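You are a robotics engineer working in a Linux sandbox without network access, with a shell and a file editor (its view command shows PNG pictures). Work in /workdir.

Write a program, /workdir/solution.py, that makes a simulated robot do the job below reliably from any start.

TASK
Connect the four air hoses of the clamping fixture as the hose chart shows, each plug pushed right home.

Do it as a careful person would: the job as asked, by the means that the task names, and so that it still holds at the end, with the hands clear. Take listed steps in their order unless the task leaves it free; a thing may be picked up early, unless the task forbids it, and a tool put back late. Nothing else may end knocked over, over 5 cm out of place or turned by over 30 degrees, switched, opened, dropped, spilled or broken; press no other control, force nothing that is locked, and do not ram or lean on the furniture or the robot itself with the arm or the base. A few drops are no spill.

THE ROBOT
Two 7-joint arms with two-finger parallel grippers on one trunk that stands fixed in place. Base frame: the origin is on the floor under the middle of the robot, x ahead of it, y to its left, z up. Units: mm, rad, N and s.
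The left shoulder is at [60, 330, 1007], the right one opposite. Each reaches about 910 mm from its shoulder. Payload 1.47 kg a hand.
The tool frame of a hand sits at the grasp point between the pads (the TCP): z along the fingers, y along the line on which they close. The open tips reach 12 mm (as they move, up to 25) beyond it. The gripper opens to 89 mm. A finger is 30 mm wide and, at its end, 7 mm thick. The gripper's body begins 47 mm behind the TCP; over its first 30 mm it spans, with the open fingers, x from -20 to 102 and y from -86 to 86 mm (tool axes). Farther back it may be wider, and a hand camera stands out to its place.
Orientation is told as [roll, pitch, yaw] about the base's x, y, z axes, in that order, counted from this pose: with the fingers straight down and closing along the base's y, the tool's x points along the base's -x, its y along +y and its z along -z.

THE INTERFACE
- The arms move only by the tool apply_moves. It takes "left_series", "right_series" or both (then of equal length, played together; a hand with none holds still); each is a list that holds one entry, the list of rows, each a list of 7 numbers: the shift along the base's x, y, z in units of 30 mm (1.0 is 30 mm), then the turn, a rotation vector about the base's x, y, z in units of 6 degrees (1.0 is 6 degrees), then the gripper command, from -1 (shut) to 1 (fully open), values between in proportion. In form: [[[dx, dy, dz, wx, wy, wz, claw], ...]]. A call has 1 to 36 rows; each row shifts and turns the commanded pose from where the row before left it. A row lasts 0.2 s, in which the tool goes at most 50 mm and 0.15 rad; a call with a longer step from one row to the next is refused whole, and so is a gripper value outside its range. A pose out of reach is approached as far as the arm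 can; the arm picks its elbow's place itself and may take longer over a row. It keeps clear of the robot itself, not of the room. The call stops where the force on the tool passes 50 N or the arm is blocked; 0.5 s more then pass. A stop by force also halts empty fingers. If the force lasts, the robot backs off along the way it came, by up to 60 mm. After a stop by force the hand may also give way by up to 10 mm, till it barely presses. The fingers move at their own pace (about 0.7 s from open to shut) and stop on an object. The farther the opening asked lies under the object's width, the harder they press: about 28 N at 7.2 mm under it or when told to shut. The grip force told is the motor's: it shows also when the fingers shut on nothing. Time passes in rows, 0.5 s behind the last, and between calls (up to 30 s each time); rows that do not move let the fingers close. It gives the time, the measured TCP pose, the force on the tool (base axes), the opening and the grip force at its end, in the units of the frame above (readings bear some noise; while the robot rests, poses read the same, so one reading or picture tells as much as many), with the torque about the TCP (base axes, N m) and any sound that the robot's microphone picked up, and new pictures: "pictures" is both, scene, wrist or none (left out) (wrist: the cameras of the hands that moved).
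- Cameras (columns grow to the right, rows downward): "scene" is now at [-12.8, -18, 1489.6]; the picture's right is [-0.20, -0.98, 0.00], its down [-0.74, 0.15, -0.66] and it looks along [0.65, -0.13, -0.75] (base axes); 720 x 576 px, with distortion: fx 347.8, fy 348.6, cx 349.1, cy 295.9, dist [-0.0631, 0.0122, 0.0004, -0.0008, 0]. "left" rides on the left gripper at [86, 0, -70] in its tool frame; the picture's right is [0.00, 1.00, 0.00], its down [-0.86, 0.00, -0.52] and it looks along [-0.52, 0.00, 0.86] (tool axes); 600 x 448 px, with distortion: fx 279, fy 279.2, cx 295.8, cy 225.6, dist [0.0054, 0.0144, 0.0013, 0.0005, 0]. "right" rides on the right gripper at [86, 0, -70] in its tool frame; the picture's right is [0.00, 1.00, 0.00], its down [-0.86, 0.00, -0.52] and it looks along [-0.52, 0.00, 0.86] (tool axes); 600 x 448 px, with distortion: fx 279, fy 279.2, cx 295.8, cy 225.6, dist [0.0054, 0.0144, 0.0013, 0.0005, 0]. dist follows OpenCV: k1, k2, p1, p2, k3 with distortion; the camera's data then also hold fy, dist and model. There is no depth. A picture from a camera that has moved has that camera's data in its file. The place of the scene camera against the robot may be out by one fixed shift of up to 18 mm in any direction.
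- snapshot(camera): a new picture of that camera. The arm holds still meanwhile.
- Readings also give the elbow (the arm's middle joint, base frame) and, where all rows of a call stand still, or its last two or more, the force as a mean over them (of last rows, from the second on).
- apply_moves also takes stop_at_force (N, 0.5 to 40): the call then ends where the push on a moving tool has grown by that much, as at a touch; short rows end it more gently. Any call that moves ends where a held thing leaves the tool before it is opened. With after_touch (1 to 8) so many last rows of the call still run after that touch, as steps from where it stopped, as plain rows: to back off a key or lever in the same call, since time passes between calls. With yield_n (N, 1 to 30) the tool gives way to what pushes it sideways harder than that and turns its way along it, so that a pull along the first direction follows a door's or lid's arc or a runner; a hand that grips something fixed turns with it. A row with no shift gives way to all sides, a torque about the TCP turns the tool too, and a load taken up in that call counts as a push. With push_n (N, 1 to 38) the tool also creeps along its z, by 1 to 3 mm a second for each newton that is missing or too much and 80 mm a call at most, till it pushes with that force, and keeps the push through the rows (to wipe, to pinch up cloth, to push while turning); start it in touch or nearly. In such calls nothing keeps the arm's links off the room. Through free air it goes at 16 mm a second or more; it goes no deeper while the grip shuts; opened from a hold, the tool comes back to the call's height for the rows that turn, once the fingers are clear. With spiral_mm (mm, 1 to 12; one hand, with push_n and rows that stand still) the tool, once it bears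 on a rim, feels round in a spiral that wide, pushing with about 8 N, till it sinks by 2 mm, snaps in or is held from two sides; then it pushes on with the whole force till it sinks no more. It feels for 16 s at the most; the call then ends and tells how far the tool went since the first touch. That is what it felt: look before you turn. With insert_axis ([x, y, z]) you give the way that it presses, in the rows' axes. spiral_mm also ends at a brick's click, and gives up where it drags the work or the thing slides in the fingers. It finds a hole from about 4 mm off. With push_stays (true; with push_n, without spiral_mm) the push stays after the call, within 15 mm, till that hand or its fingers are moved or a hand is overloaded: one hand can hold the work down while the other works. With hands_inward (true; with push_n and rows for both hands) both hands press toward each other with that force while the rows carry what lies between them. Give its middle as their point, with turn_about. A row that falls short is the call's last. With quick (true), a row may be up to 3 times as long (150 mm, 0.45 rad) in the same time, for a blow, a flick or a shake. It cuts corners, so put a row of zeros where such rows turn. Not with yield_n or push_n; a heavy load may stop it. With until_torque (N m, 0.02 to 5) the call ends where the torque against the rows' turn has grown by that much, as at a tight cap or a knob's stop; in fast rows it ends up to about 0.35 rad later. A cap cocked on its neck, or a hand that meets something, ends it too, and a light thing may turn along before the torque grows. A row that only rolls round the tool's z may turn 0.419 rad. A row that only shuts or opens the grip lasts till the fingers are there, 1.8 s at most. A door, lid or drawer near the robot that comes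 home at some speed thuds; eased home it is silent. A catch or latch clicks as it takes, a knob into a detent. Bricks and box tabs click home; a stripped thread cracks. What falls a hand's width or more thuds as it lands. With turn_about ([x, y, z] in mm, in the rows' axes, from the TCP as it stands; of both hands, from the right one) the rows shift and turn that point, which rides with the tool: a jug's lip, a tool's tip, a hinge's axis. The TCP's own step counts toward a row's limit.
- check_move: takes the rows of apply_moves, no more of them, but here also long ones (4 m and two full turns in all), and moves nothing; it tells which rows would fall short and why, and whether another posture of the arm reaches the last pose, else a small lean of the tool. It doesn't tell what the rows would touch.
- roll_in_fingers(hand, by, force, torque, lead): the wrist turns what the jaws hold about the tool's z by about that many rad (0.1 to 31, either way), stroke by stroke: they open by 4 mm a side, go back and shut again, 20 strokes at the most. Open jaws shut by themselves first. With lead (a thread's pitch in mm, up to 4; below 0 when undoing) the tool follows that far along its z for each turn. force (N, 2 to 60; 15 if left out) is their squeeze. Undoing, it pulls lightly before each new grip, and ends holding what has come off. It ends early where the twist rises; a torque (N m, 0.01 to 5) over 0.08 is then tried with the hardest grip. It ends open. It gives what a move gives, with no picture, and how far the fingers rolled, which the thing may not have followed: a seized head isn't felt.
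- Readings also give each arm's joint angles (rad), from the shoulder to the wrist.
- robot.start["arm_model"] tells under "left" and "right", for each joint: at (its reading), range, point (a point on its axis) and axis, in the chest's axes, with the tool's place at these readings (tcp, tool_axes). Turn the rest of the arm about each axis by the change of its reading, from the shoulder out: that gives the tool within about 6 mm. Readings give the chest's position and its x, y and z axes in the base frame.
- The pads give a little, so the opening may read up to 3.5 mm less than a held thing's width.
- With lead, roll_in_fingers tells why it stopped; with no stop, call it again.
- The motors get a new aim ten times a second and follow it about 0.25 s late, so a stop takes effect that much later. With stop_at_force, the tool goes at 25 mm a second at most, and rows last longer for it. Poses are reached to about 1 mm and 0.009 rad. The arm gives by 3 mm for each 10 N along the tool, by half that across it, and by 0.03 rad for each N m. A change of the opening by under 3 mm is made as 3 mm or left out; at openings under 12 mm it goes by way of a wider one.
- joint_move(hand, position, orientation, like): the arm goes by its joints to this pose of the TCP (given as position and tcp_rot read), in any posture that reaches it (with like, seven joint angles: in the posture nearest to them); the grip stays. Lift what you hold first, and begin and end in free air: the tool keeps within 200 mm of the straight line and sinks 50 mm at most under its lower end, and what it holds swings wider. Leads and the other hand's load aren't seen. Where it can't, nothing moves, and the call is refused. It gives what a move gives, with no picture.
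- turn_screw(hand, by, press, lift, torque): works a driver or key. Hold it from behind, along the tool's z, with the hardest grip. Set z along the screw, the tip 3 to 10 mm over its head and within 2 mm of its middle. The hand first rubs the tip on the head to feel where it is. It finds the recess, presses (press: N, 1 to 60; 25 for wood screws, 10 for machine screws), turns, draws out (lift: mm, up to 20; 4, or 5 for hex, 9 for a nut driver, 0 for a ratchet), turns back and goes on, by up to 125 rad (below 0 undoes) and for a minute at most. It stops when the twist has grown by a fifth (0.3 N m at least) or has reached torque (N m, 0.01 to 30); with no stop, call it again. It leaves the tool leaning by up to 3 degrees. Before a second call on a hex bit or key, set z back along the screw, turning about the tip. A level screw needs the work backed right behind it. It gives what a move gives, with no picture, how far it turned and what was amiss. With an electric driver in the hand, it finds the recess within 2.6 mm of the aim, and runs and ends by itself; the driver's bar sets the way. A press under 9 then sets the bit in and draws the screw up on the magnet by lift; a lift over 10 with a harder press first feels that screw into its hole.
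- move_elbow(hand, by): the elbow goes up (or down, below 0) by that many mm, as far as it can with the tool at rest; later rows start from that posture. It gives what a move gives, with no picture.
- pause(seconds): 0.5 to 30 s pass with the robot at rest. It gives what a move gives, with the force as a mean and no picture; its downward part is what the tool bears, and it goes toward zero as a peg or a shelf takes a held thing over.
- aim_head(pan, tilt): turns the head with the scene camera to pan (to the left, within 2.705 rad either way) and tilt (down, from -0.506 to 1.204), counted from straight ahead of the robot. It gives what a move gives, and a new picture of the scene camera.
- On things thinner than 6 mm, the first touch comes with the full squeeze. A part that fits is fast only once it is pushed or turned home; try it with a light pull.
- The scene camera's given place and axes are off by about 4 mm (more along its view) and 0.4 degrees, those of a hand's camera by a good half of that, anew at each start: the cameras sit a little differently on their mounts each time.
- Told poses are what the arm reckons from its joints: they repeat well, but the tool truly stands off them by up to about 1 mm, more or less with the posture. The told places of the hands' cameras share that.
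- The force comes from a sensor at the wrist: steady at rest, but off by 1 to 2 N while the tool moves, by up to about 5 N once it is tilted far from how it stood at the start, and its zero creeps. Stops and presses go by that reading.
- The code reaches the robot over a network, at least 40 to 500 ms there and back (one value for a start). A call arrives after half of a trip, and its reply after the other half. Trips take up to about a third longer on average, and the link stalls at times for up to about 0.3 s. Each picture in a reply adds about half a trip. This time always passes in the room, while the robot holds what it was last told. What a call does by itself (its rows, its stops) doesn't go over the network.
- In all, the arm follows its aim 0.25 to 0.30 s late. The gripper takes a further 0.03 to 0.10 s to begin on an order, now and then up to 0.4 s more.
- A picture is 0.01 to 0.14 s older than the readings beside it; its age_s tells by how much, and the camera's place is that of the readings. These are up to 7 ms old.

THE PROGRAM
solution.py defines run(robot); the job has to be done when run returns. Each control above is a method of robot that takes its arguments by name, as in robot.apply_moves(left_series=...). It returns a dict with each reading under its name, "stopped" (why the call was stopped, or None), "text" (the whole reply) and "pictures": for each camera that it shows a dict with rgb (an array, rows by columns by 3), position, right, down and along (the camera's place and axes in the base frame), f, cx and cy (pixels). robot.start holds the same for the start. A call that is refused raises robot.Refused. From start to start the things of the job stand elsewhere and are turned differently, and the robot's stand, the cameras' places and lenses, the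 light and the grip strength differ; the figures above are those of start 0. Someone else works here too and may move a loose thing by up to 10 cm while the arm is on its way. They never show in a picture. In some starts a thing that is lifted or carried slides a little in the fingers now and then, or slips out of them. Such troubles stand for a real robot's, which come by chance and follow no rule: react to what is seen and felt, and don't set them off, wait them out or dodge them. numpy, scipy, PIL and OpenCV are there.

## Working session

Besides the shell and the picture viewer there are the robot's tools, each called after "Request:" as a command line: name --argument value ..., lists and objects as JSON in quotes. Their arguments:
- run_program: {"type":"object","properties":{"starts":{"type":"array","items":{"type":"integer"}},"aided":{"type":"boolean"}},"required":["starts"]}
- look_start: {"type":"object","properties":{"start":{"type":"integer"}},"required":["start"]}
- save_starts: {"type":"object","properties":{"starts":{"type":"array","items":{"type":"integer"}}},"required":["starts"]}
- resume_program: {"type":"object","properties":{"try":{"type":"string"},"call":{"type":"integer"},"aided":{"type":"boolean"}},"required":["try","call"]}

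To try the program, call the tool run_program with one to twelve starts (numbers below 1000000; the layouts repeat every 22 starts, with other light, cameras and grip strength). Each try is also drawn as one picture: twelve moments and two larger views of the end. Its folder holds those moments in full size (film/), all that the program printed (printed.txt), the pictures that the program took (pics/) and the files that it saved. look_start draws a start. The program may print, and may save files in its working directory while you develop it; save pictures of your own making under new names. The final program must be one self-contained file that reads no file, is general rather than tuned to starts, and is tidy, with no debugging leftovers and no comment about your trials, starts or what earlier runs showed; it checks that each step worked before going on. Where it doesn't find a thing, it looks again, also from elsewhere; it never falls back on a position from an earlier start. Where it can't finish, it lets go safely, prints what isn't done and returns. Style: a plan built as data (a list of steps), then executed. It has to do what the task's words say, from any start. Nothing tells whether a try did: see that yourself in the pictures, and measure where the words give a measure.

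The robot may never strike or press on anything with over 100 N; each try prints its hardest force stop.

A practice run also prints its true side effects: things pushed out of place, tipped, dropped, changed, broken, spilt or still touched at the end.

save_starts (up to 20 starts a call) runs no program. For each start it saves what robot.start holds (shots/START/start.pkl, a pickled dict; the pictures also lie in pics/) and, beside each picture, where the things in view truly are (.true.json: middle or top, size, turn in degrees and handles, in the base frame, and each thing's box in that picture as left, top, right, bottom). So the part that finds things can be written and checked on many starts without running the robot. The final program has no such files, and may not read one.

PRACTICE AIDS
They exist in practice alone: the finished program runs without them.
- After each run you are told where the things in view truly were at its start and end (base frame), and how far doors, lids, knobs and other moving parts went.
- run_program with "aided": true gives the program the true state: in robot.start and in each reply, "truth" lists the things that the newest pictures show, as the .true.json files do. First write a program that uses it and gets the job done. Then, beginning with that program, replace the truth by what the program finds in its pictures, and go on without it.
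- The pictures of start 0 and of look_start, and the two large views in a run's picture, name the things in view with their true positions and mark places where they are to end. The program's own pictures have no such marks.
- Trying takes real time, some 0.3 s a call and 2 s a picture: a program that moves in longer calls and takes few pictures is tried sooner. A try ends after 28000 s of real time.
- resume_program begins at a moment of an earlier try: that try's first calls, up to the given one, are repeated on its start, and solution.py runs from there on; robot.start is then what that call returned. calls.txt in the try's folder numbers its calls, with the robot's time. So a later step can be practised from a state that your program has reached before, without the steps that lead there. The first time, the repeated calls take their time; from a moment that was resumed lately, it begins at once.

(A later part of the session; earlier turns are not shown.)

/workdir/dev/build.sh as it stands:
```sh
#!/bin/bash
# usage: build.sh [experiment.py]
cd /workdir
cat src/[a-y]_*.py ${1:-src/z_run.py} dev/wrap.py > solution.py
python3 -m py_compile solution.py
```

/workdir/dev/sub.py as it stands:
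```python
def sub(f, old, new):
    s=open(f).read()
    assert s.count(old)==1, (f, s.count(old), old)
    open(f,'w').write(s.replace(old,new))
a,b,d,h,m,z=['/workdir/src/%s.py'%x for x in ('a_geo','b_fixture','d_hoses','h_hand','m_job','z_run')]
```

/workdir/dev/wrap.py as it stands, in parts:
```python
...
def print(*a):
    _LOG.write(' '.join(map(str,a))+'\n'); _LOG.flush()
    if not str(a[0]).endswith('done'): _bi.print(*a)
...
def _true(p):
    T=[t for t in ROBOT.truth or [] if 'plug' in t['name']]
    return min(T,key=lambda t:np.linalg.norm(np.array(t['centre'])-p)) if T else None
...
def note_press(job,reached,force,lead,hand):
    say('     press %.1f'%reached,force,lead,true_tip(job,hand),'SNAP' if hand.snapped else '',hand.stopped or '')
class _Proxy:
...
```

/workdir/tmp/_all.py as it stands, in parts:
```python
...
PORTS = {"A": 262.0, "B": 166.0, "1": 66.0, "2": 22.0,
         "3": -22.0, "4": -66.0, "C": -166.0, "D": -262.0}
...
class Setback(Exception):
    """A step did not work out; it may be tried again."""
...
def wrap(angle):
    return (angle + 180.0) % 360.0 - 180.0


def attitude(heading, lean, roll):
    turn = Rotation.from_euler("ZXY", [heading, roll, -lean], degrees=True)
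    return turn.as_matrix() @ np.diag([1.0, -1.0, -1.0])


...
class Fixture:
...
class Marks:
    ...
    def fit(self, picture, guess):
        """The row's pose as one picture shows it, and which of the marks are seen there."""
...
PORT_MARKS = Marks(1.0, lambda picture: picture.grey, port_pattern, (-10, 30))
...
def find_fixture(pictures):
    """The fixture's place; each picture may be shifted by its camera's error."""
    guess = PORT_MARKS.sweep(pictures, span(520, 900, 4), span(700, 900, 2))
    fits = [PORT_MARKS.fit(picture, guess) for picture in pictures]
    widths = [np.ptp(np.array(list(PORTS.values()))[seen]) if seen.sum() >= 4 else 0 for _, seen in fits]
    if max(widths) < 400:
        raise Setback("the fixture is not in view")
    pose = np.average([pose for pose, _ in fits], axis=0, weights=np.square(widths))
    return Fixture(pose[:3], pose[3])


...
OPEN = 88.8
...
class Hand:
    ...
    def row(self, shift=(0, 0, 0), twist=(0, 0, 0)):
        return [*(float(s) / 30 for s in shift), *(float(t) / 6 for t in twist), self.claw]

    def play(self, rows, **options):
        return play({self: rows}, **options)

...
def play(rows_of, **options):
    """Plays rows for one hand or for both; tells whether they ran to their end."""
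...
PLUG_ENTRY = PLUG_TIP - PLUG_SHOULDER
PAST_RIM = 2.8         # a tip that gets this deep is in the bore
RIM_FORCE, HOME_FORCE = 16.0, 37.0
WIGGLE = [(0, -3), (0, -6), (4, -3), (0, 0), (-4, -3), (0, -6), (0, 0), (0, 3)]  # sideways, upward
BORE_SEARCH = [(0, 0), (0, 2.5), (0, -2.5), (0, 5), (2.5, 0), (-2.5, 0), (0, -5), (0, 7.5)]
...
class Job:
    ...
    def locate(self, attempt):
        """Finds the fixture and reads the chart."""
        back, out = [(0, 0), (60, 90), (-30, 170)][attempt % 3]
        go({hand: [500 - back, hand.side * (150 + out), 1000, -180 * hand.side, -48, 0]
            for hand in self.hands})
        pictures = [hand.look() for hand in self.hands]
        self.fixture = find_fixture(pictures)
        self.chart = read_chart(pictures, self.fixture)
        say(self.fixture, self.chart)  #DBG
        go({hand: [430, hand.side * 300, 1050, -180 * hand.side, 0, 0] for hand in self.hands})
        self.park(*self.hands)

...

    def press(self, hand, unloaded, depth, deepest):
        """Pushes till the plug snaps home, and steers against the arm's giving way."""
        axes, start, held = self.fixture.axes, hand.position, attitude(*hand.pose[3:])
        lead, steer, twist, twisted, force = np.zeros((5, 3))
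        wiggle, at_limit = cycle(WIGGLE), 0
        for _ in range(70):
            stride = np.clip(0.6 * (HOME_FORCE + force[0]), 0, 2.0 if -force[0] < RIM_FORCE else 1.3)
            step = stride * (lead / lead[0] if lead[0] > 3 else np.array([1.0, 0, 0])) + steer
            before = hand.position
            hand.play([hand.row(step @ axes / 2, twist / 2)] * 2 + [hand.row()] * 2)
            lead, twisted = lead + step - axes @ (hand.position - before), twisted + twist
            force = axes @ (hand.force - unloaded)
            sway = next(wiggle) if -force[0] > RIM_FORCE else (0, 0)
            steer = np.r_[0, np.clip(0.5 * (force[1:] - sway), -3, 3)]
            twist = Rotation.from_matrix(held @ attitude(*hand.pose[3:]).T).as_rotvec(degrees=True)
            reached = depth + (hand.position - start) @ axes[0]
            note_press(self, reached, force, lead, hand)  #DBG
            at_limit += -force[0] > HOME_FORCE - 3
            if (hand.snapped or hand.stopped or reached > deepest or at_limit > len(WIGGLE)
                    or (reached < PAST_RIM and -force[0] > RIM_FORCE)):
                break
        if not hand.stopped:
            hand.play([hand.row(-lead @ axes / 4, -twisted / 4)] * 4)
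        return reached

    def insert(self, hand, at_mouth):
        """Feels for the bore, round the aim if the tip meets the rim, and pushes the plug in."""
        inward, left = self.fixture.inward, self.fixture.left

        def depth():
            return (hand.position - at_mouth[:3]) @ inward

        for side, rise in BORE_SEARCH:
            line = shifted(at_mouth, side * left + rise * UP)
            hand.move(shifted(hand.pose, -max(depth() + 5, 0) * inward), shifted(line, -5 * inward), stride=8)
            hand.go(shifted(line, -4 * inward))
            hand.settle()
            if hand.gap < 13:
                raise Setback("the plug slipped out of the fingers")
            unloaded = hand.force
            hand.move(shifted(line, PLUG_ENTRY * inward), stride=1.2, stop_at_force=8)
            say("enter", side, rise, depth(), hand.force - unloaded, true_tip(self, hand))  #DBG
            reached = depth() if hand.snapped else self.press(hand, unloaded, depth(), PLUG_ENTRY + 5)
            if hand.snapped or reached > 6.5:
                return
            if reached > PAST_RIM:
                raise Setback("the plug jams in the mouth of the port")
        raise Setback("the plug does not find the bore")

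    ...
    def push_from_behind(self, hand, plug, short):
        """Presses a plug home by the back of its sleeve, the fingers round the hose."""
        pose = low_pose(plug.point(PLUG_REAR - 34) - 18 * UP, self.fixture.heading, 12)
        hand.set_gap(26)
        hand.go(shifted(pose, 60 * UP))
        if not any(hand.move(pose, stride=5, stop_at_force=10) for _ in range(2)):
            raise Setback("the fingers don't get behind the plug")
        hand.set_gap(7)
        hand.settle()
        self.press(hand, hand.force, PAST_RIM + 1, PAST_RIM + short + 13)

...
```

View /workdir/tmp/m.png

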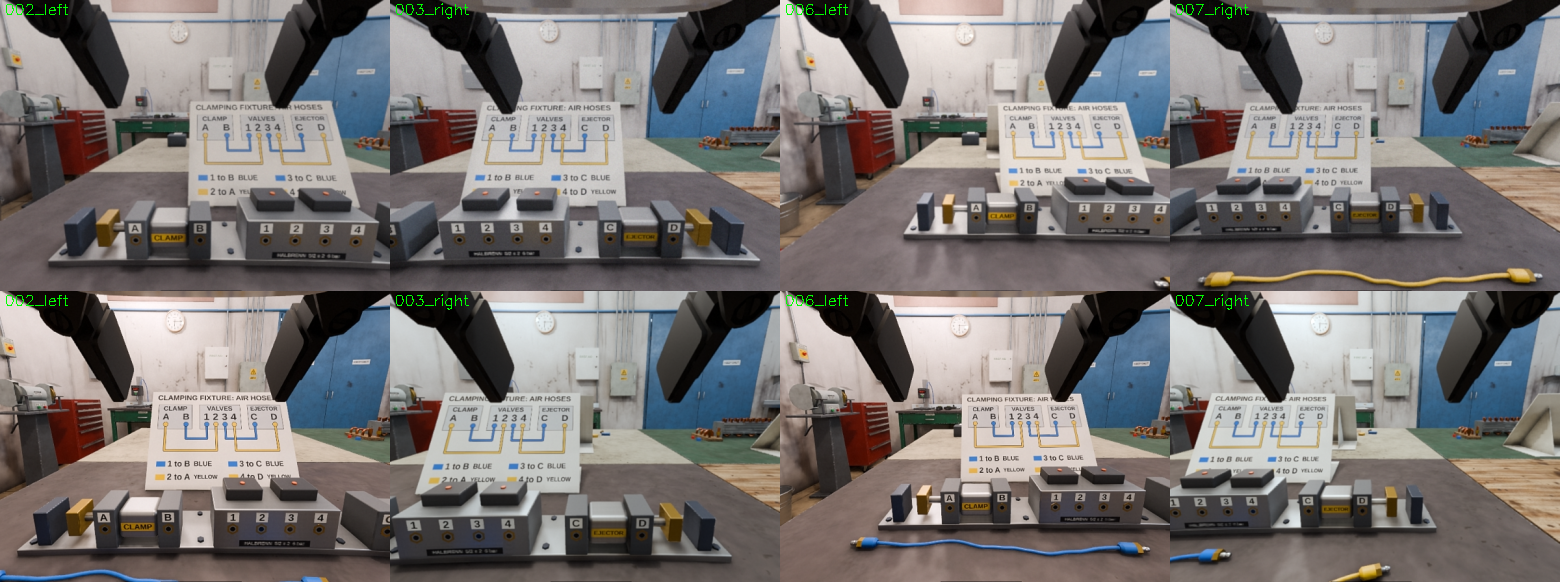

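```bash
cd /workdir && python3 - <<'EOF'
exec(open('/workdir/dev/sub.py').read())
sub(b,'''    fits = [PORT_MARKS.fit(picture, guess) for picture in pictures]
    widths = [np.ptp(np.array(list(PORTS.values()))[seen]) if seen.sum() >= 4 else 0 for _, seen in fits]
    if max(widths) < 400:
        raise Setback("the fixture is not in view")
    pose = np.average([pose for pose, _ in fits], axis=0, weights=np.square(widths))
''','''    poses, seen = map(np.array, zip(*(PORT_MARKS.fit(picture, guess) for picture in pictures)))
    if seen.any(axis=0).sum() < len(PORTS) - 1 or seen.sum(axis=1).max() < 5:
        raise Setback("the fixture is not in view")
    pose = np.average(poses, axis=0, weights=np.maximum(seen.sum(axis=1) - 3, 0))
''')
sub(m,'[(0, 0), (60, 90), (-30, 170)][attempt % 3]','[(0, 0), (70, -20), (40, 70), (-20, 40)][attempt % 4]')
EOF
grep -v "press " runs/025_start25/dbg.txt | cut -c1-200 | awk '!s[substr($0,index($0,"]"))]++' | head -70; ls runs/025_start25/*survey.png | tr '\n' ' '
```

```text
  [3] chart (np.float64(998.5641170354487), np.float64(140.0), np.float64(908.5846245580348), np.float64(-2.0)) [(array([1006.7,  139.3,  906.5,   -0.7]), np.int64(8), np.float32(0.12824357)), (array(
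  [3] Fixture(middle=array([686.6,  31.3, 784.6]), heading=np.float64(0.08247391386337302)) [('1', 'B', 'blue'), ('2', 'A', 'yellow'), ('3', 'C', 'blue'), ('4', 'D', 'yellow')]
find the fixture and read the chart: done
  [8] cam left [-1.8  1.1 -1.4] 0.90
  [11] touch 1.90
  [12] table 739.29
gauge the left hand: done
  [16] cam right [-0.  -0.3 -0. ] 0.89
  [19] touch -0.50
  [20] table 738.79
gauge the right hand: done
  [24] survey b (-121,261,92):97-(-119,-148,-58):96 c5 | b (-170,-276,-91):97-(-203,150,105):98 c2 | y (-89,379,82):94-(-103,-55,-84):91 c8 | y (-46,128,82):87-(-106,-301,-97):93 c5
make room for plug 1: done
  [26] rake left 4 -51.26 86.19 61.35
  [30] touch 0.36
make room for plug 4: the plug had to be drawn from the fixture
  [41] survey b (-121,261,93):97-(-119,-149,-58):95 c5 | b (-203,150,105):98-(-169,-276,-91):97 c2 | y (-105,-55,-86):89-(-90,379,82):91 c8 | y (-106,-305,-98):93-(-100,128,86):87 c6
make room for plug 4: done
make room for plug 2: done
make room for plug 3: done
  [45] hover [-120.4 -148.5] -58.33 m 0.97 vs survey [-1.1 -0.7  0. ] room 25.88 true-seen [ 3.1 -0.   1.2] 87
  [49] touch 1.20
  [51] grip 15.60
  [53] mouth 1 -8.36 -0.37 0.88
  [53] held right slide 3.00 side -0.24 m 0.97 gap 15.60 true-seen [-0.1 -0.6 -1.2] z 786.00 87
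  [57] enter 0 0 7.12 [-0.5  0.2  0.3] ([663.0, 96.0, 787.0], 88)
  [83] short 2.26 -0.43 0.97 ([670.0, 96.0, 788.0], 85)
  [122] short 2.07 -1.73 0.95 ([671.0, 98.0, 787.0], 90)
blue plug into port 1: the plug in port 1 is not home
  [130] survey b (-124,264,89):97-1:96 c7 | b (-170,-276,-92):97-(-200,151,105):98 c2 | y (-91,379,83):91-(-107,-50,-80):92 c9 | y (-100,128,87):89-(-106,-304,-98):93 c7
  [135] short 0.40 -0.71 0.97 ([671.0, 98.0, 787.0], 90)
blue plug into port 1: done
  [138] survey b (-124,263,89):98-1:96 c7 | b (-200,151,105):98-(-171,-276,-92):97 c2 | y (-107,-51,-79):91-(-91,379,82):91 c9 | y (-106,-305,-98):92-(-101,128,86):88 c7
  [142] hover [-96.1 130.2] 86.87 m 0.89 vs survey [ 1.8 -4.9  0. ] room 26.35 true-seen [1.5 1.3 1.2] 90
  [146] touch 0.90
  [148] grip 16.00
  [150] mouth 4 -5.34 -1.43 0.90
  [150] held left slide 2.25 side -0.31 m 0.88 gap 16.00 true-seen [-0.3  0.5  0. ] z 787.00 91
  [154] enter 0 0 6.87 [-0.2 -0.2 -0.2] ([665.0, -36.0, 786.0], 91)
  [174] short -0.91 0.25 0.89 ([675.0, -36.0, 788.0], 88)
yellow plug into port 4: done
  [177] survey b (-131,222,85):97-1:96 c10 | b (-169,-280,-94):97-(-184,136,115):97 c2 | y (-94,361,76):91-(-128,-73,-99):90 c16 | y (-105,-363,-85):95-4:92 c7
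  [181] hover [-179.7  140.7] 115.03 m 0.98 vs survey [ 1.8 -5.8  0. ] room 34.26 true-seen [0.9 1.4 1.2] 90
  [189] mouth 3 -5.46 -1.51 0.91
  [189] held left slide 1.85 side -0.20 m 0.91 gap 16.00 true-seen [-0.3  0.7 -0.9] z 787.00 91
  [193] enter 0 0 5.68 [-0.8 -1.1 -0.7] ([664.0, 8.0, 787.0], 91)
  [216] short 3.49 0.08 0.97 ([670.0, 8.0, 788.0], 86)
  [249] short -1.00 -0.08 0.96 ([675.0, 8.0, 787.0], 90)
blue plug into port 3: done
  [252] survey b 3:95-(-178,-352,-93):98 c3 | b (-132,196,81):97-1:95 c7 | y (-118,-91,-99):82-(-100,339,77):93 c15 | y (-104,-366,-76):94-4:92 c7
  [256] drag left 12 19.84 [-122.4   -2.5  -44.2] [-70.   0.   0.   0.   0.   0.] [-0.5 -0.2  0. ] 0.6441914
  [260] touch 1.11
yellow plug into port 2: the plug had to be laid free
  [269] survey b 1:96-(-257,117,84):96 c10 | b (-198,-238,-58):96-3:95 c8 | y (-142,254,46):91-(-163,-114,-57):88 c12 | y 4:91-(-202,-206,-60):95 c6
  [273] hover [-166.  -112.9] -57.64 m 0.94 vs survey [-2.5 -1.1  0. ] room 69.52 true-seen [3.1 0.8 1.2] 90
  [277] touch 1.10
  [281] mouth 2 -8.30 -0.29 0.89
  [281] held right slide 2.86 side -0.34 m 0.82 gap 15.60 true-seen [ 0.2 -0.2 -1.1] z 786.00 91
  [285] enter 0 0 6.81 [-0.2  0.2  0.1] ([663.0, 52.0, 787.0], 91)
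  [304] short -1.67 -0.26 0.91 ([674.0, 52.0, 788.0], 88)
yellow plug into port 2: done
  [307] survey b 1:95-(-246,106,140):93 c23 | b (-223,-214,-93):96-3:95 c13 | y 4:92-(-205,-185,-90):88 c13 | y 2:87-(-149,250,35):85 c11
blue plug into port B: the hose offers no hold
  [310] survey b (-246,107,139):93-1:95 c23 | b 3:94-(-223,-214,-93):96 c13 | y 4:92-(-207,-185,-90):97 c12 | y (-149,251,35):85-2:88 c10
  [313] survey b (-246,106,139):93-1:96 c22 | b (-223,-214,-93):96-3:94 c13 | y 4:92-(-207,-185,-90):96 c12 | y 2:88-(-148,251,36):85 c10
  [317] hover [-146.1  257. ] 37.58 m 0.92 vs survey [5.2 3.  0. ] room 99.00 true-seen [1.3 0.1 1.2] 90
  [321] touch 1.30
  [325] mouth A -4.96 -1.52 0.86
  [325] held left slide 1.79 side -0.41 m 0.91 gap 16.00 true-seen [-1.4  0.4 -0.8] z 787.00 91
  [329] enter 0 0 6.58 [ 0.3  0.3 -1.2] ([664.0, 292.0, 787.0], 92)
runs/025_start25/024_survey.png runs/025_start25/041_survey.png runs/025_start25/130_survey.png runs/025_start25/138_survey.png runs/025_start25/177_survey.png runs/025_start25/252_survey.png runs/025_start25/269_survey.png runs/025_start25/307_survey.png runs/025_start25/310_survey.png runs/025_start25/313_survey.png runs/025_start25/384_survey.png runs/025_start25/387_survey.png runs/025_start25/390_survey.png runs/025_start25/393_survey.png runs/025_start25/396_survey.png runs/025_start25/399_survey.png runs/025_start25/402_survey.png runs/025_start25/405_survey.png runs/025_start25/408_survey.png runs/025_start25/411_survey.png runs/025_start25/414_survey.png runs/025_start25/417_survey.png runs/025_start25/420_survey.png runs/025_start25/423_survey.png runs/025_start25/426_survey.png runs/025_start25/429_survey.png runs/025_start25/432_survey.png runs/025_start25/435_survey.png runs/025_start25/438_survey.png runs/025_start25/441_survey.png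 runs/025_start25/444_survey.png runs/025_start25/447_survey.png runs/025_start25/450_survey.png runs/025_start25/453_survey.png 
```

```bash
cd /workdir && cat > dev/sv.py <<'EOF'
import sys,cv2,numpy as np,glob
D=sys.argv[1]; ks=sys.argv[2:]
fs=['runs/%s/%03d_survey.png'%(D,int(k)) for k in ks] if ks else sorted(glob.glob('runs/%s/*_survey.png'%D))
ims=[cv2.imread(f)[8:190] for f in fs]
while len(ims)%2: ims.append(ims[0]*0)
for f,im in zip(fs,ims): cv2.putText(im,f.split('/')[-1][:3],(4,30),0,.5,(0,255,0),1)
cv2.imwrite('tmp/m.png',cv2.resize(np.vstack([np.hstack(ims[i:i+2]) for i in range(0,len(ims),2)]),None,fx=1.25,fy=1.25,interpolation=cv2.INTER_CUBIC))
EOF
python3 dev/sv.py 025_start25 24 138 177 252 269 307 384 453; grep -n -A28 "\[57\] enter" runs/025_start25/dbg.txt | cut -c1-120;  grep -A38 "\[83\] short" runs/025_start25/dbg.txt | cut -c1-120 | tail -32
```

```text
26:  [57] enter 0 0 7.12 [-0.5  0.2  0.3] ([663.0, 96.0, 787.0], 88)
27-  [58]      press 7.2 [-4.7 -1.9  1.9] [ 1.9 -0.2 -0.1] ([663.0, 97.0, 787.0], 87)  
28-  [59]      press 7.2 [-8.7 -3.4  3. ] [ 3.9 -0.7  0.9] ([663.0, 96.0, 787.0], 87)  
29-  [60]      press 8.8 [-5.9  0.3 -0.6] [ 4.3 -2.7  2.6] ([665.0, 96.0, 788.0], 87)  
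30-  [61]      press 9.1 [-7.8  1.6 -1.4] [ 6.  -3.7  3.5] ([665.0, 96.0, 788.0], 88)  
31-  [62]      press 9.3 [-9.3  1.3 -0.3] [ 7.8 -4.7  3.7] ([665.0, 96.0, 788.0], 87)  
32-  [63]      press 12.0 [-7.6  3.2 -2.2] [ 7.1 -4.9  3.8] ([668.0, 96.0, 788.0], 86)  
33-  [64]      press 12.5 [-10.4   1.8  -1.2] [ 8.6 -4.6  4.1] ([669.0, 96.0, 788.0], 87)  
34-  [65]      press 12.9 [-13.    0.6  -0.6] [10.2 -5.3  4.6] ([669.0, 96.0, 788.0], 87)  
35-  [66]      press 13.7 [-16.4  -0.2  -0.6] [11.4 -5.4  5. ] ([670.0, 96.0, 788.0], 86)  
36-  [67]      press 13.7 [-17.2   0.2  -1.4] [12.7 -5.9  7. ] ([670.0, 96.0, 788.0], 86)  
37-  [68]      press 13.9 [-17.    2.1  -4.7] [13.8 -6.6  9.6] ([670.0, 96.0, 788.0], 86)  
38-  [69]      press 13.8 [-18.6   2.5  -4.4] [15.2 -8.3  9.7] ([670.0, 96.0, 788.0], 86)  
39-  [70]      press 14.1 [-23.3  -0.2  -1.7] [16.2 -7.8  8.2] ([670.0, 96.0, 788.0], 85)  
40-  [71]      press 14.2 [-26.   -2.5  -1.7] [17.4 -6.7  9.5] ([670.0, 96.0, 788.0], 85)  
41-  [72]      press 14.3 [-25.1   0.8  -5.5] [18.6 -8.4 12.4] ([670.0, 96.0, 788.0], 85)  
42-  [73]      press 14.7 [-27.8  -1.3  -2.5] [19.5 -8.6 10.5] ([670.0, 96.0, 788.0], 85)  
43-  [74]      press 15.6 [-28.4   0.3  -0.8] [19.9 -9.8  8.1] ([670.0, 96.0, 788.0], 85)  
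44-  [75]      press 16.7 [-28.8  -0.   -2.7] [ 20.1 -10.6   9.6] ([670.0, 96.0, 788.0], 85)  
45-  [76]      press 16.9 [-27.7   2.4  -5.4] [ 21.2 -11.1  11.9] ([670.0, 96.0, 788.0], 85)  
46-  [77]      press 17.6 [-28.7   3.5  -4.3] [ 21.8 -12.5  11.4] ([670.0, 96.0, 788.0], 85)  
47-  [78]      press 19.5 [-29.8   1.3  -2.4] [ 21.2 -11.5   9.7] ([670.0, 96.0, 788.0], 85)  
48-  [83] short 2.26 -0.43 0.97 ([670.0, 96.0, 788.0], 85)
49-  [89]      press 5.1 [-1.6  0.2  0.1] [0.7 0.1 0.1] ([670.0, 96.0, 788.0], 87)  
50-  [90]      press 7.6 [-0.4 -0.1  0.2] [ 0.2  0.3 -0.3] ([670.0, 96.0, 788.0], 87)  
51-  [91]      press 9.5 [-0.7  0.2  0.3] [0.3 0.2 0.7] ([670.0, 96.0, 788.0], 87)  
52-  [92]      press 11.2 [-1.1 -0.3  0.1] [0.6 0.3 0.5] ([670.0, 96.0, 788.0], 87)  
53-  [93]      press 11.5 [-3.7 -0.3  0.2] [2.3 0.1 0.6] ([670.0, 96.0, 788.0], 87)  
54-  [94]      press 11.7 [-6.8 -0.8 -0. ] [ 4.1 -1.2  1.5] ([670.0, 97.0, 788.0], 88)  
  [95]      press 11.8 [-8.2  0.4 -0.6] [ 6.  -2.3  2.3] ([670.0, 97.0, 788.0], 88)  
  [96]      press 11.9 [-11.1   0.7  -0.5] [ 7.9 -3.6  3.3] ([670.0, 97.0, 787.0], 89)  
  [97]      press 12.1 [-14.    0.3  -0.2] [ 9.7 -4.4  4. ] ([670.0, 97.0, 787.0], 89)  
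  [98]      press 12.2 [-15.1   0.8  -0.8] [11.6 -5.4  4.9] ([670.0, 97.0, 787.0], 90)  
  [99]      press 12.3 [-18.    1.1  -1.4] [13.5 -5.9  5.5] ([670.0, 98.0, 787.0], 90)  
  [100]      press 12.5 [-19.3   1.1  -1.9] [14.6 -6.2  7.1] ([670.0, 98.0, 787.0], 90)  
  [101]      press 12.6 [-21.4   0.5  -3.9] [15.8 -6.4  9.7] ([670.0, 98.0, 787.0], 90)  
  [102]      press 12.7 [-22.7   2.   -4.2] [17.  -8.2 10. ] ([670.0, 98.0, 787.0], 90)  
  [103]      press 12.7 [-25.7   0.4  -2.3] [18.3 -8.   8.8] ([670.0, 98.0, 787.0], 90)  
  [104]      press 12.8 [-28.4  -2.2  -1.8] [19.5 -6.9  9.8] ([670.0, 98.0, 787.0], 90)  
  [105]      press 12.8 [-26.5   1.2  -5.7] [20.8 -8.2 12.7] ([670.0, 98.0, 787.0], 90)  
  [106]      press 12.8 [-30.4  -1.2  -2.4] [22.1 -8.2 10.6] ([670.0, 98.0, 787.0], 90)  
  [107]      press 12.9 [-36.1  -3.7   1.1] [23.3 -9.5  8.7] ([670.0, 98.0, 787.0], 90)  
  [108]      press 13.0 [-32.7   1.6  -2.3] [ 23.7 -11.1  10.7] ([670.0, 98.0, 787.0], 90)  
  [109]      press 13.0 [-33.3   1.   -4.9] [ 25.  -11.   12.9] ([670.0, 98.0, 787.0], 90)  
  [110]      press 12.9 [-34.7   2.2  -4.1] [ 26.4 -13.1  12.7] ([670.0, 98.0, 787.0], 90)  
  [111]      press 13.0 [-37.9   0.2  -1.8] [ 27.6 -12.7  11.3] ([670.0, 98.0, 787.0], 90)  
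  [112]      press 13.0 [-38.6  -1.1  -1.2] [ 27.6 -10.7  12. ] ([671.0, 98.0, 787.0], 90)  
  [113]      press 13.0 [-36.2   0.2  -2.9] [ 27.6 -11.2  14.3] ([671.0, 98.0, 787.0], 90)  
  [114]      press 13.1 [-37.8  -0.6  -2.2] [ 28.  -11.2  13.1] ([671.0, 98.0, 787.0], 90)  
  [115]      press 13.1 [-40.   -2.2  -0.1] [ 28.  -11.6  10.5] ([671.0, 98.0, 787.0], 90)  
  [116]      press 13.1 [-38.    0.   -1.5] [ 28.  -12.6  12. ] ([671.0, 98.0, 787.0], 90)  
  [117]      press 13.1 [-35.7   1.5  -3.7] [ 28.  -12.4  14.2] ([671.0, 98.0, 787.0], 90)  
  [122] short 2.07 -1.73 0.95 ([671.0, 98.0, 787.0], 90)
blue plug into port 1: the plug in port 1 is not home
  [130] survey b (-124,264,89):97-1:96 c7 | b (-170,-276,-92):97-(-200,151,105):98 c2 | y (-91,379,83):91-(-107,-50,-80)
  [135] short 0.40 -0.71 0.97 ([671.0, 98.0, 787.0], 90)
blue plug into port 1: done
  [138] survey b (-124,263,89):98-1:96 c7 | b (-200,151,105):98-(-171,-276,-92):97 c2 | y (-107,-51,-79):91-(-91,379,82)
  [142] hover [-96.1 130.2] 86.87 m 0.89 vs survey [ 1.8 -4.9  0. ] room 26.35 true-seen [1.5 1.3 1.2] 90
  [146] touch 0.90
  [148] grip 16.00
```

View /workdir/tmp/m.png

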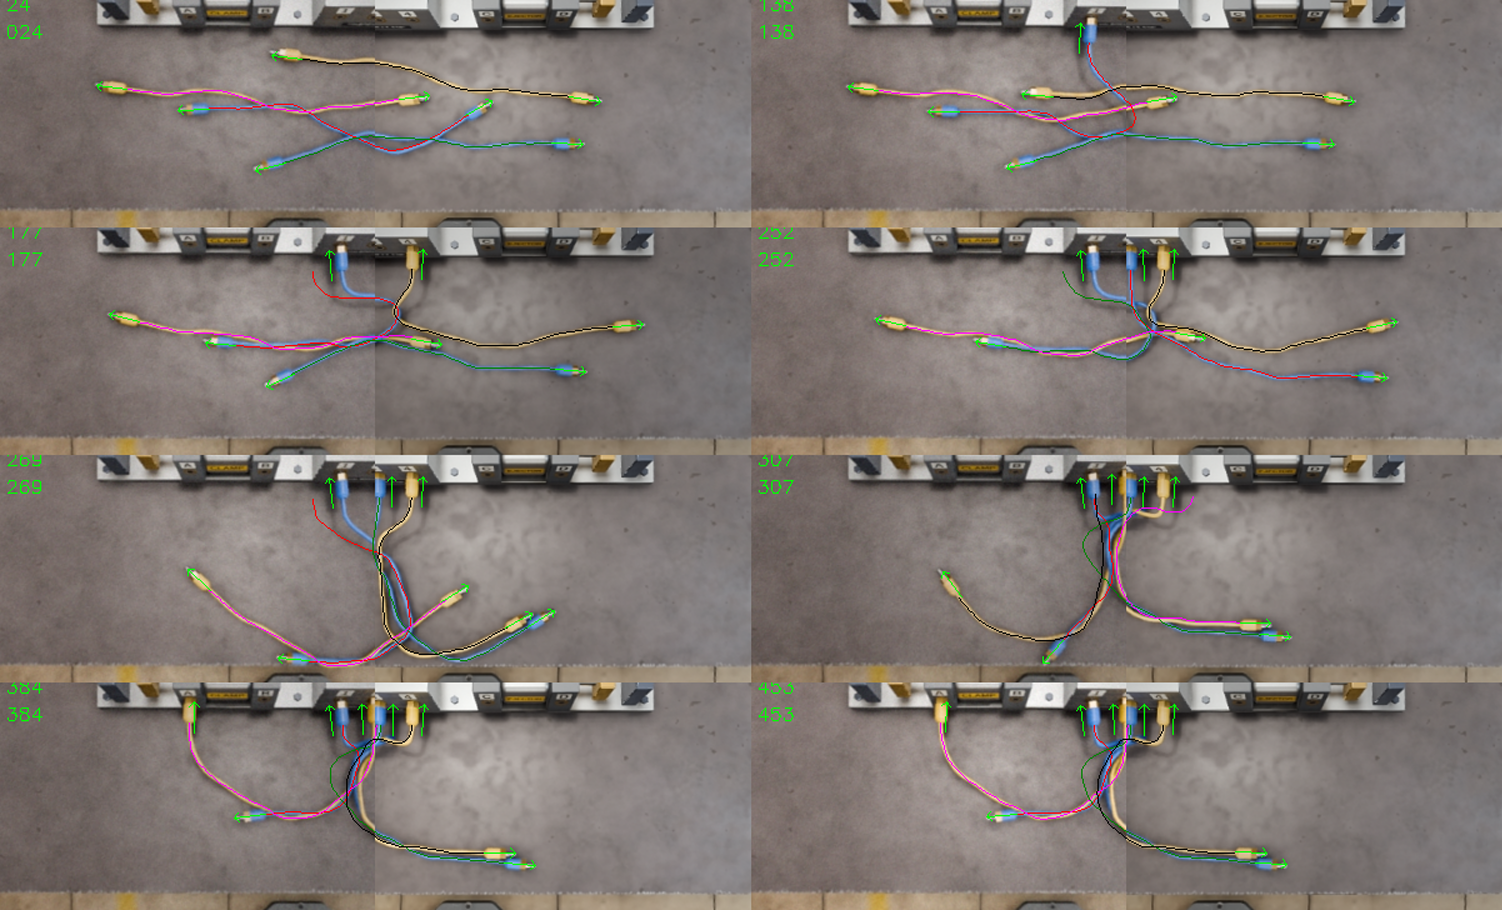

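```bash
cd /workdir
python3 dev/sv.py 025_start26 $(ls runs/025_start26/*_survey.png | sed 's/.*\/\([0-9]*\)_survey.png/\1/' | awk 'NR%2==1' | head -8); for r in 025_start25 025_start26 023_start0 023_start17; do echo $r; grep -B1 SNAP runs/$r/dbg.txt | grep -v -e SNAP -e '^--' | cut -c1-100; done; grep -E "cam|mouth|hover|enter" runs/025_start26/dbg.txt | cut -c1-140 | head -14
```

```text
025_start25
  [168]      press 15.1 [-21.6  -1.6  -4.6] [15.6  6.6  7.7] ([673.0, -36.0, 788.0], 88)  
  [243]      press 14.1 [-39.5   2.1  -1. ] [22.5  9.1 13.1] ([671.0, 7.0, 786.0], 92)  
  [298]      press 17.1 [-19.2   2.1  -2.3] [12.9 -7.6  5.9] ([673.0, 52.0, 788.0], 88)  
  [375]      press 13.3 [-36.2   0.   -1.9] [18.9 -0.5 13.4] ([671.0, 293.0, 787.0], 91)  
025_start26
  [83]      press 12.9 [-18.2   0.7  -2.2] [11.4  3.3  3.2] ([671.0, 13.0, 786.0], 92)  
  [122]      press 14.1 [-26.2  -0.4  -1. ] [15.2  5.3  5.4] ([671.0, 58.0, 787.0], 90)  
  [211]      press 13.4 [-21.3   0.3  -3.6] [13.5  2.2 10.8] ([672.0, 146.0, 788.0], 88)  
  [298]      press 14.9 [-25.4  -0.5  -2.5] [14.6  4.7  7.7] ([671.0, 102.0, 788.0], 86)  
  [370]      press 13.1 [-29.9  -0.3  -5. ] [18.5 -5.  11.3] ([671.0, -85.0, 788.0], 86)  
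  [405]      press 13.2 [-19.9   2.   -4.3] [12.  -5.5  6.7] ([671.0, -182.0, 787.0], 89)  
  [488]      press 12.9 [-19.6   0.3  -3.2] [11.5  0.6  8.8] ([672.0, 342.0, 787.0], 88)  
  [528]      press 18.5 [-21.1  -0.5  -1.8] [12.6  0.3  8.2] ([673.0, 245.0, 788.0], 88)  
023_start0
  [49]      press 14.0 [-17.    3.4  -0.4] [10.3 -7.8  1.7] ([673.0, -54.0, 787.0], 91)  
  [83]      press 10.9 [-18.2   1.1  -1.6] [10.1 -3.2  6.8] ([671.0, -142.0, 786.0], 92)  
  [142]      press 14.1 [-29.5   0.5  -0.7] [17.  -4.9  7.6] ([671.0, -98.0, 786.0], 93)  
  [299]      press 13.6 [-26.7  -0.6   0.7] [15.6  8.5  3.8] ([671.0, 46.0, 786.0], 93)  
  [335]      press 10.9 [-28.2   0.    0. ] [14.5 -0.7  8.7] ([671.0, -285.0, 787.0], 90)  
  [397]      press 13.6 [-24.4   0.4  -1. ] [13.3  1.8  9.2] ([671.0, 142.0, 786.0], 93)  
  [453]      press 11.7 [-25.2   0.2  -2.1] [14.1  1.6  9.9] ([671.0, -382.0, 786.0], 92)  
023_start17
  [274]      press 11.7 [-26.6   0.7   0.2] [16.8 -8.8  4.2] ([671.0, -4.0, 787.0], 89)  
  [341]      press 11.1 [-17.9  -1.   -2.2] [10.7 -1.4  8.2] ([671.0, -136.0, 787.0], 92)  
  [383]      press 12.6 [-29.4   1.1   0.8] [14.7 -4.9  5.4] ([671.0, -92.0, 786.0], 94)  
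  [601]      press 9.1 [-20.1  -0.4   0.6] [11.   3.8  4.8] ([671.0, 95.0, 787.0], 90)  
  [660]      press 12.3 [-31.1  -0.3   0.9] [14.1  0.9  5.6] ([670.0, -235.0, 785.0], 95)  
  [725]      press 11.7 [-28.7  -0.7  -0.4] [15.1  2.5  8.7] ([671.0, -331.0, 787.0], 90)  
  [8] cam left [1.6 2.5 1.2] 0.89
  [16] cam right [ 2.4 -0.7  1.9] 0.88
  [62] hover [-100.   57.] 95.13 m 0.88 vs survey [-8.8  0.2  0. ] room 22.25 true-seen [ 6.9 -1.2  0.9] 90
  [70] mouth 4 -2.78 2.10 0.90
  [74] enter 0 0 8.44 [ 2.2 -0.7 -1.9] ([667.0, 13.0, 786.0], 94)
  [96] hover [-105.7  157.8] 77.34 m 0.98 vs survey [-1.7 -0.7  0. ] room 43.55 true-seen [ 0.2 -0.4  0.9] 90
  [104] mouth 3 -2.93 1.97 0.92
  [108] enter 0 0 6.19 [-0.6 -1.5 -1. ] ([665.0, 58.0, 786.0], 95)
  [187] hover [-250.9 -126.7] -94.84 m 0.99 vs survey [2.2 0.7 0. ] room 46.52 true-seen [0.2 0.3 0.9] 90
  [195] mouth 1 -2.77 1.96 0.90
  [199] enter 0 0 4.98 [0.2 0.2 0.2] ([664.0, 146.0, 787.0], 90)
yellow plug into port 2: the fingers came down on something
  [271] hover [-235.9 -103.8] -113.88 m 0.89 vs survey [1.9 1.4 0. ] room 36.84 true-seen [0.  0.4 0.9] 90
  [279] mouth 2 -2.85 2.36 0.92
```

View /workdir/tmp/m.png

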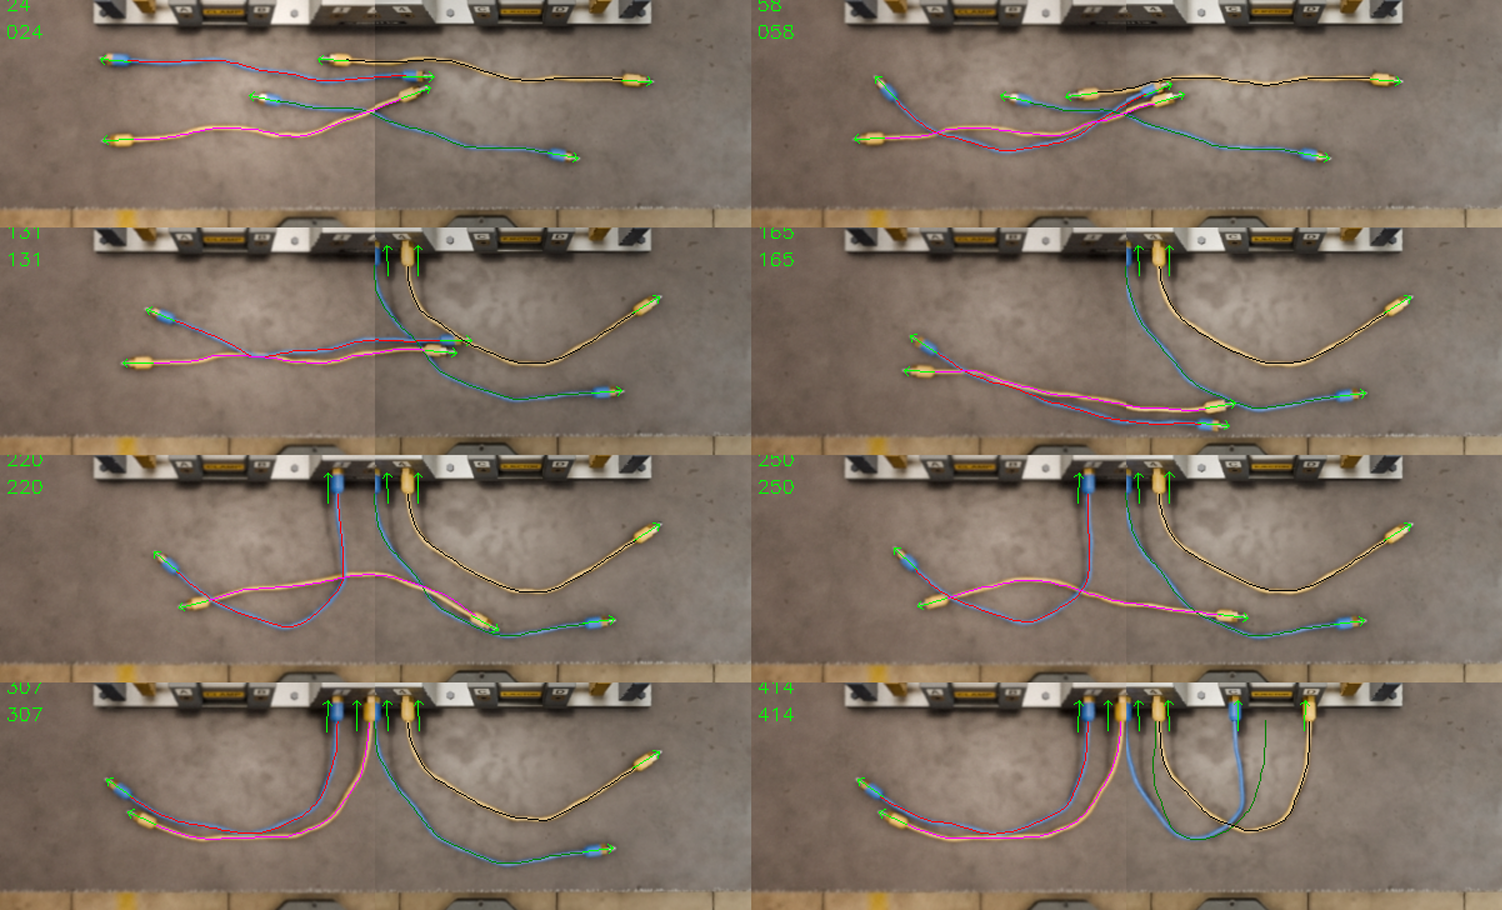

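```bash
cd /workdir && cat > dev/x_press.py <<'EOF'

def run(robot):
    hand=Hand(robot,'right'); hand.claw=2*7/OPEN-1
    axes, start, held = np.eye(3), hand.position, attitude(*hand.pose[3:])
    lead, steer, twist, twisted, force = np.zeros((5, 3)); unloaded=hand.force; m0=np.array(robot.start['right_moment'])
    k=0; aim=np.zeros(3)
    W=[(0,0),(0,1.5),(1.5,1.5),(1.5,0),(1.5,-1.5),(0,-1.5),(-1.5,-1.5),(-1.5,0),(-1.5,1.5),(0,0)]
    for n in range(56):
        limit=32 if k<10 else 37 if k<20 else 42 if k<30 else 47
        step = np.clip((limit+force[0])*.6,-1,2.5) * (lead / lead[0] if lead[0] > 3 else np.array([1.0, 0, 0])) + steer
        before = hand.position
        hand.play([hand.row(step @ axes / 2, twist / 2)] * 2 + [hand.row()] * 2)
        lead, twisted = lead + step - axes @ (hand.position - before), twisted + twist
        force = axes @ (hand.force - unloaded)
        if -force[0]>29:
            aim=np.r_[0,W[k%10]]; k+=1
        steer = np.clip((start+aim-hand.position) * [0, 1, 1], -3, 3)
        twist = Rotation.from_matrix(held @ attitude(*hand.pose[3:]).T).as_rotvec(degrees=True)
        t=_true(np.array([670,96,787]))
        _bi.print(hand.position-start,force,(100*(np.array(robot.log[-1][2]['right_moment'])-m0)).round(),lead.round(),t['centre'],t['yaw'],t['tilt'],'SNAP' if hand.snapped else '',hand.stopped or '')
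        if hand.snapped or hand.stopped: break
EOF
dev/build.sh dev/x_press.py; sed -n 84,90p runs/025_start25/calls.txt | cut -c1-150
```

```text
84 156.3 s apply_moves
85 157.4 s apply_moves
86 160.4 s apply_moves
87 161.6 s apply_moves
88 162.9 s apply_moves
89 164.3 s apply_moves
90 165.8 s apply_moves
```

Request:
resume_program --try "runs/025_start25" --call 88 --aided true

```text
start 25: the program ran to its end; ended at 180 s after 12 calls; force stops 0; side effects: airfx plug b is still touched; airfx blue hose0 is still touched; picture: runs/026_start25/film.png
truly, at the start (base frame, mm): blue air hose middle [544.0, 81.0, 746.0]; blue hose plug middle [566.0, 293.0, 748.0], turned -166.0 degrees; blue hose plug middle [568.0, -120.0, 748.0], turned 23.0 degrees; yellow air hose middle [579.0, 193.0, 745.0]; yellow hose plug middle [597.0, 412.0, 748.0], turned 172.0 degrees; yellow hose plug middle [584.0, -25.0, 748.0], turned 6.0 degrees; blue air hose middle [518.0, -28.0, 745.0]; blue hose plug middle [486.0, 186.0, 748.0], turned 15.0 degrees; blue hose plug middle [519.0, -248.0, 748.0], turned 179.0 degrees; yellow air hose middle [614.0, -55.0, 743.0]; yellow hose plug middle [645.0, 162.0, 748.0], turned -8.0 degrees; yellow hose plug middle [584.0, -273.0, 748.0], turned 173.0 degrees
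truly, at the end (base frame, mm): blue air hose middle [566.0, 121.0, 759.0]; blue hose plug middle [563.0, 296.0, 748.0], turned -4.0 degrees; blue hose plug middle [675.0, 96.0, 787.0], turned 88.0 degrees; yellow air hose middle [573.0, 195.0, 745.0]; yellow hose plug middle [595.0, 412.0, 748.0], turned 173.0 degrees; yellow hose plug middle [580.0, -21.0, 748.0], turned 11.0 degrees; blue air hose middle [520.0, -28.0, 747.0]; blue hose plug middle [489.0, 187.0, 748.0], turned 15.0 degrees; blue hose plug middle [519.0, -248.0, 748.0], turned 178.0 degrees; yellow air hose middle [593.0, -57.0, 743.0]; yellow hose plug middle [589.0, 163.0, 748.0], turned -3.0 degrees; yellow hose plug middle [583.0, -277.0, 748.0], turned -9.0 degrees; hose chart middle [1003.0, 139.0, 873.0], turned -91.0 degrees
[ 1.8 -0.3 -0.3] [-1.7  0.2  0.2] [-1. -3.  0.] [1. 0. 0.] [670.0, 96.0, 788.0] 77.0 87  
[ 4.2 -0.3 -0.1] [-0.8 -0.1  0.1] [-2.  1. -1.] [1. 1. 0.] [670.0, 96.0, 788.0] 77.0 87  
[ 6.8 -0.2  0.1] [-0.5 -0.2  0.1] [-1.  0. -2.] [1. 1. 0.] [670.0, 96.0, 788.0] 77.0 87  
[ 7.4  0.8 -0.4] [-3.3 -0.6  0.3] [ 0.  4. -2.] [3. 0. 1.] [670.0, 97.0, 788.0] 80.0 88  
[ 7.7  1.2 -0.9] [-6.4 -0.6 -0.1] [-2.  7. -1.] [ 5. -1.  2.] [670.0, 97.0, 787.0] 82.0 88  
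[ 7.7  0.8 -0.6] [-9.1  0.8 -1. ] [-1.  8.  2.] [ 7. -3.  3.] [670.0, 97.0, 788.0] 81.0 88  
[8.1 0.6 0. ] [-11.5   0.8  -1.5] [ 0. 15.  5.] [ 9. -4.  4.] [670.0, 97.0, 788.0] 79.0 88  
[ 8.1 -0.1  0.4] [-14.3   1.2  -1.5] [ 0. 18.  6.] [12. -5.  5.] [670.0, 96.0, 788.0] 77.0 87  
[ 8.2 -0.1  0.4] [-17.5   1.2  -1.4] [ 0. 24.  7.] [14. -6.  5.] [670.0, 96.0, 788.0] 77.0 87  
[8.5 0.1 0.4] [-20.3   1.5  -1.4] [-1. 26.  8.] [16. -7.  6.] [670.0, 97.0, 788.0] 76.0 87  
[8.9 0.6 0.2] [-23.7   1.2  -1.1] [ 5. 30. 11.] [19. -9.  7.] [671.0, 97.0, 788.0] 77.0 87  
[12.7 -1.9 -1.4] [-19.9   3.3  -4. ] [ 2. 24. 13.] [17. -8.  9.] [675.0, 96.0, 787.0] 88.0 89 SNAP
```

```bash
cd /workdir && python3 - <<'EOF'
exec(open('/workdir/dev/sub.py').read())
s=open(m).read()
i,j=s.index('    def press('),s.index('    def insert(')
open(m,'w').write(s[:i]+'''    def press(self, hand, unloaded, origin, deepest):
        """Pushes along the line through origin till the plug snaps home; tells how deep it got.

        The arm gives way under the load, so each stride also steers it back onto that line.
        """
        axes, held = self.fixture.axes, attitude(*hand.pose[3:])
        lead, steer, twist, twisted, force = np.zeros((5, 3))
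        wiggle, at_limit = cycle(WIGGLE), 0
        for _ in range(60):
            stride = np.clip(0.6 * (HOME_FORCE + force[0]), 0, 2)
            step = stride * (lead / lead[0] if lead[0] > 3 else np.array([1.0, 0, 0])) + steer
            before = hand.position
            hand.play([hand.row(step @ axes / 2, twist / 2)] * 2 + [hand.row()] * 2)
            lead, twisted = lead + step - axes @ (hand.position - before), twisted + twist
            force, place = axes @ (hand.force - unloaded), axes @ (hand.position - origin)
            sway = next(wiggle) if -force[0] > WIGGLE_FORCE else (0, 0)
            steer = np.r_[0, np.clip(0.8 * (sway - place[1:]) + 0.2 * force[1:], -3, 3)]
            twist = Rotation.from_matrix(held @ attitude(*hand.pose[3:]).T).as_rotvec(degrees=True)
            note_press(self, place, force, lead, hand)  #DBG
            at_limit += -force[0] > HOME_FORCE - 3
            if (hand.snapped or hand.stopped or place[0] > deepest or at_limit > len(WIGGLE)
                    or (place[0] < PAST_RIM and -force[0] > RIM_FORCE)):
                break
        if not hand.stopped:
            hand.play([hand.row(-lead @ axes / 4, -twisted / 4)] * 4)
        return place[0]

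'''+s[j:])
sub(m,'self.press(hand, unloaded, depth(), PLUG_ENTRY + 5)','self.press(hand, unloaded, at_mouth[:3], PLUG_ENTRY + 5)')
sub(m,'self.press(hand, hand.force, PAST_RIM + 1, PAST_RIM + short + 13)','self.press(hand, hand.force, hand.position - PAST_RIM * self.fixture.inward, PAST_RIM + short + 13)')
sub(m,'RIM_FORCE, HOME_FORCE = 16.0, 37.0','RIM_FORCE, WIGGLE_FORCE, HOME_FORCE = 16.0, 26.0, 40.0')
sub(m,'WIGGLE = [(0, -3), (0, -6), (4, -3), (0, 0), (-4, -3), (0, -6), (0, 0), (0, 3)]  # sideways, upward','WIGGLE = [(0, 2), (1.5, 1), (1.5, -1), (0, -2), (-1.5, -1), (-1.5, 1), (0, 0)]  # to the left, up')
sub('/workdir/dev/wrap.py',"say('     press %.1f'%reached,","say('     press',reached,")
EOF
cat > dev/x_press.py <<'EOF'

def run(robot):
    hand=Hand(robot,'right'); hand.claw=-1.0
    job=Job.__new__(Job); job.fixture=Fixture(np.array([683,-70,786.8]),0.0)
    global say
    say=lambda *a: _bi.print(*a)
    job.press(hand,hand.force,hand.position-[5,0,0],19)
EOF
dev/build.sh dev/x_press.py
```

```text
(no output)
```

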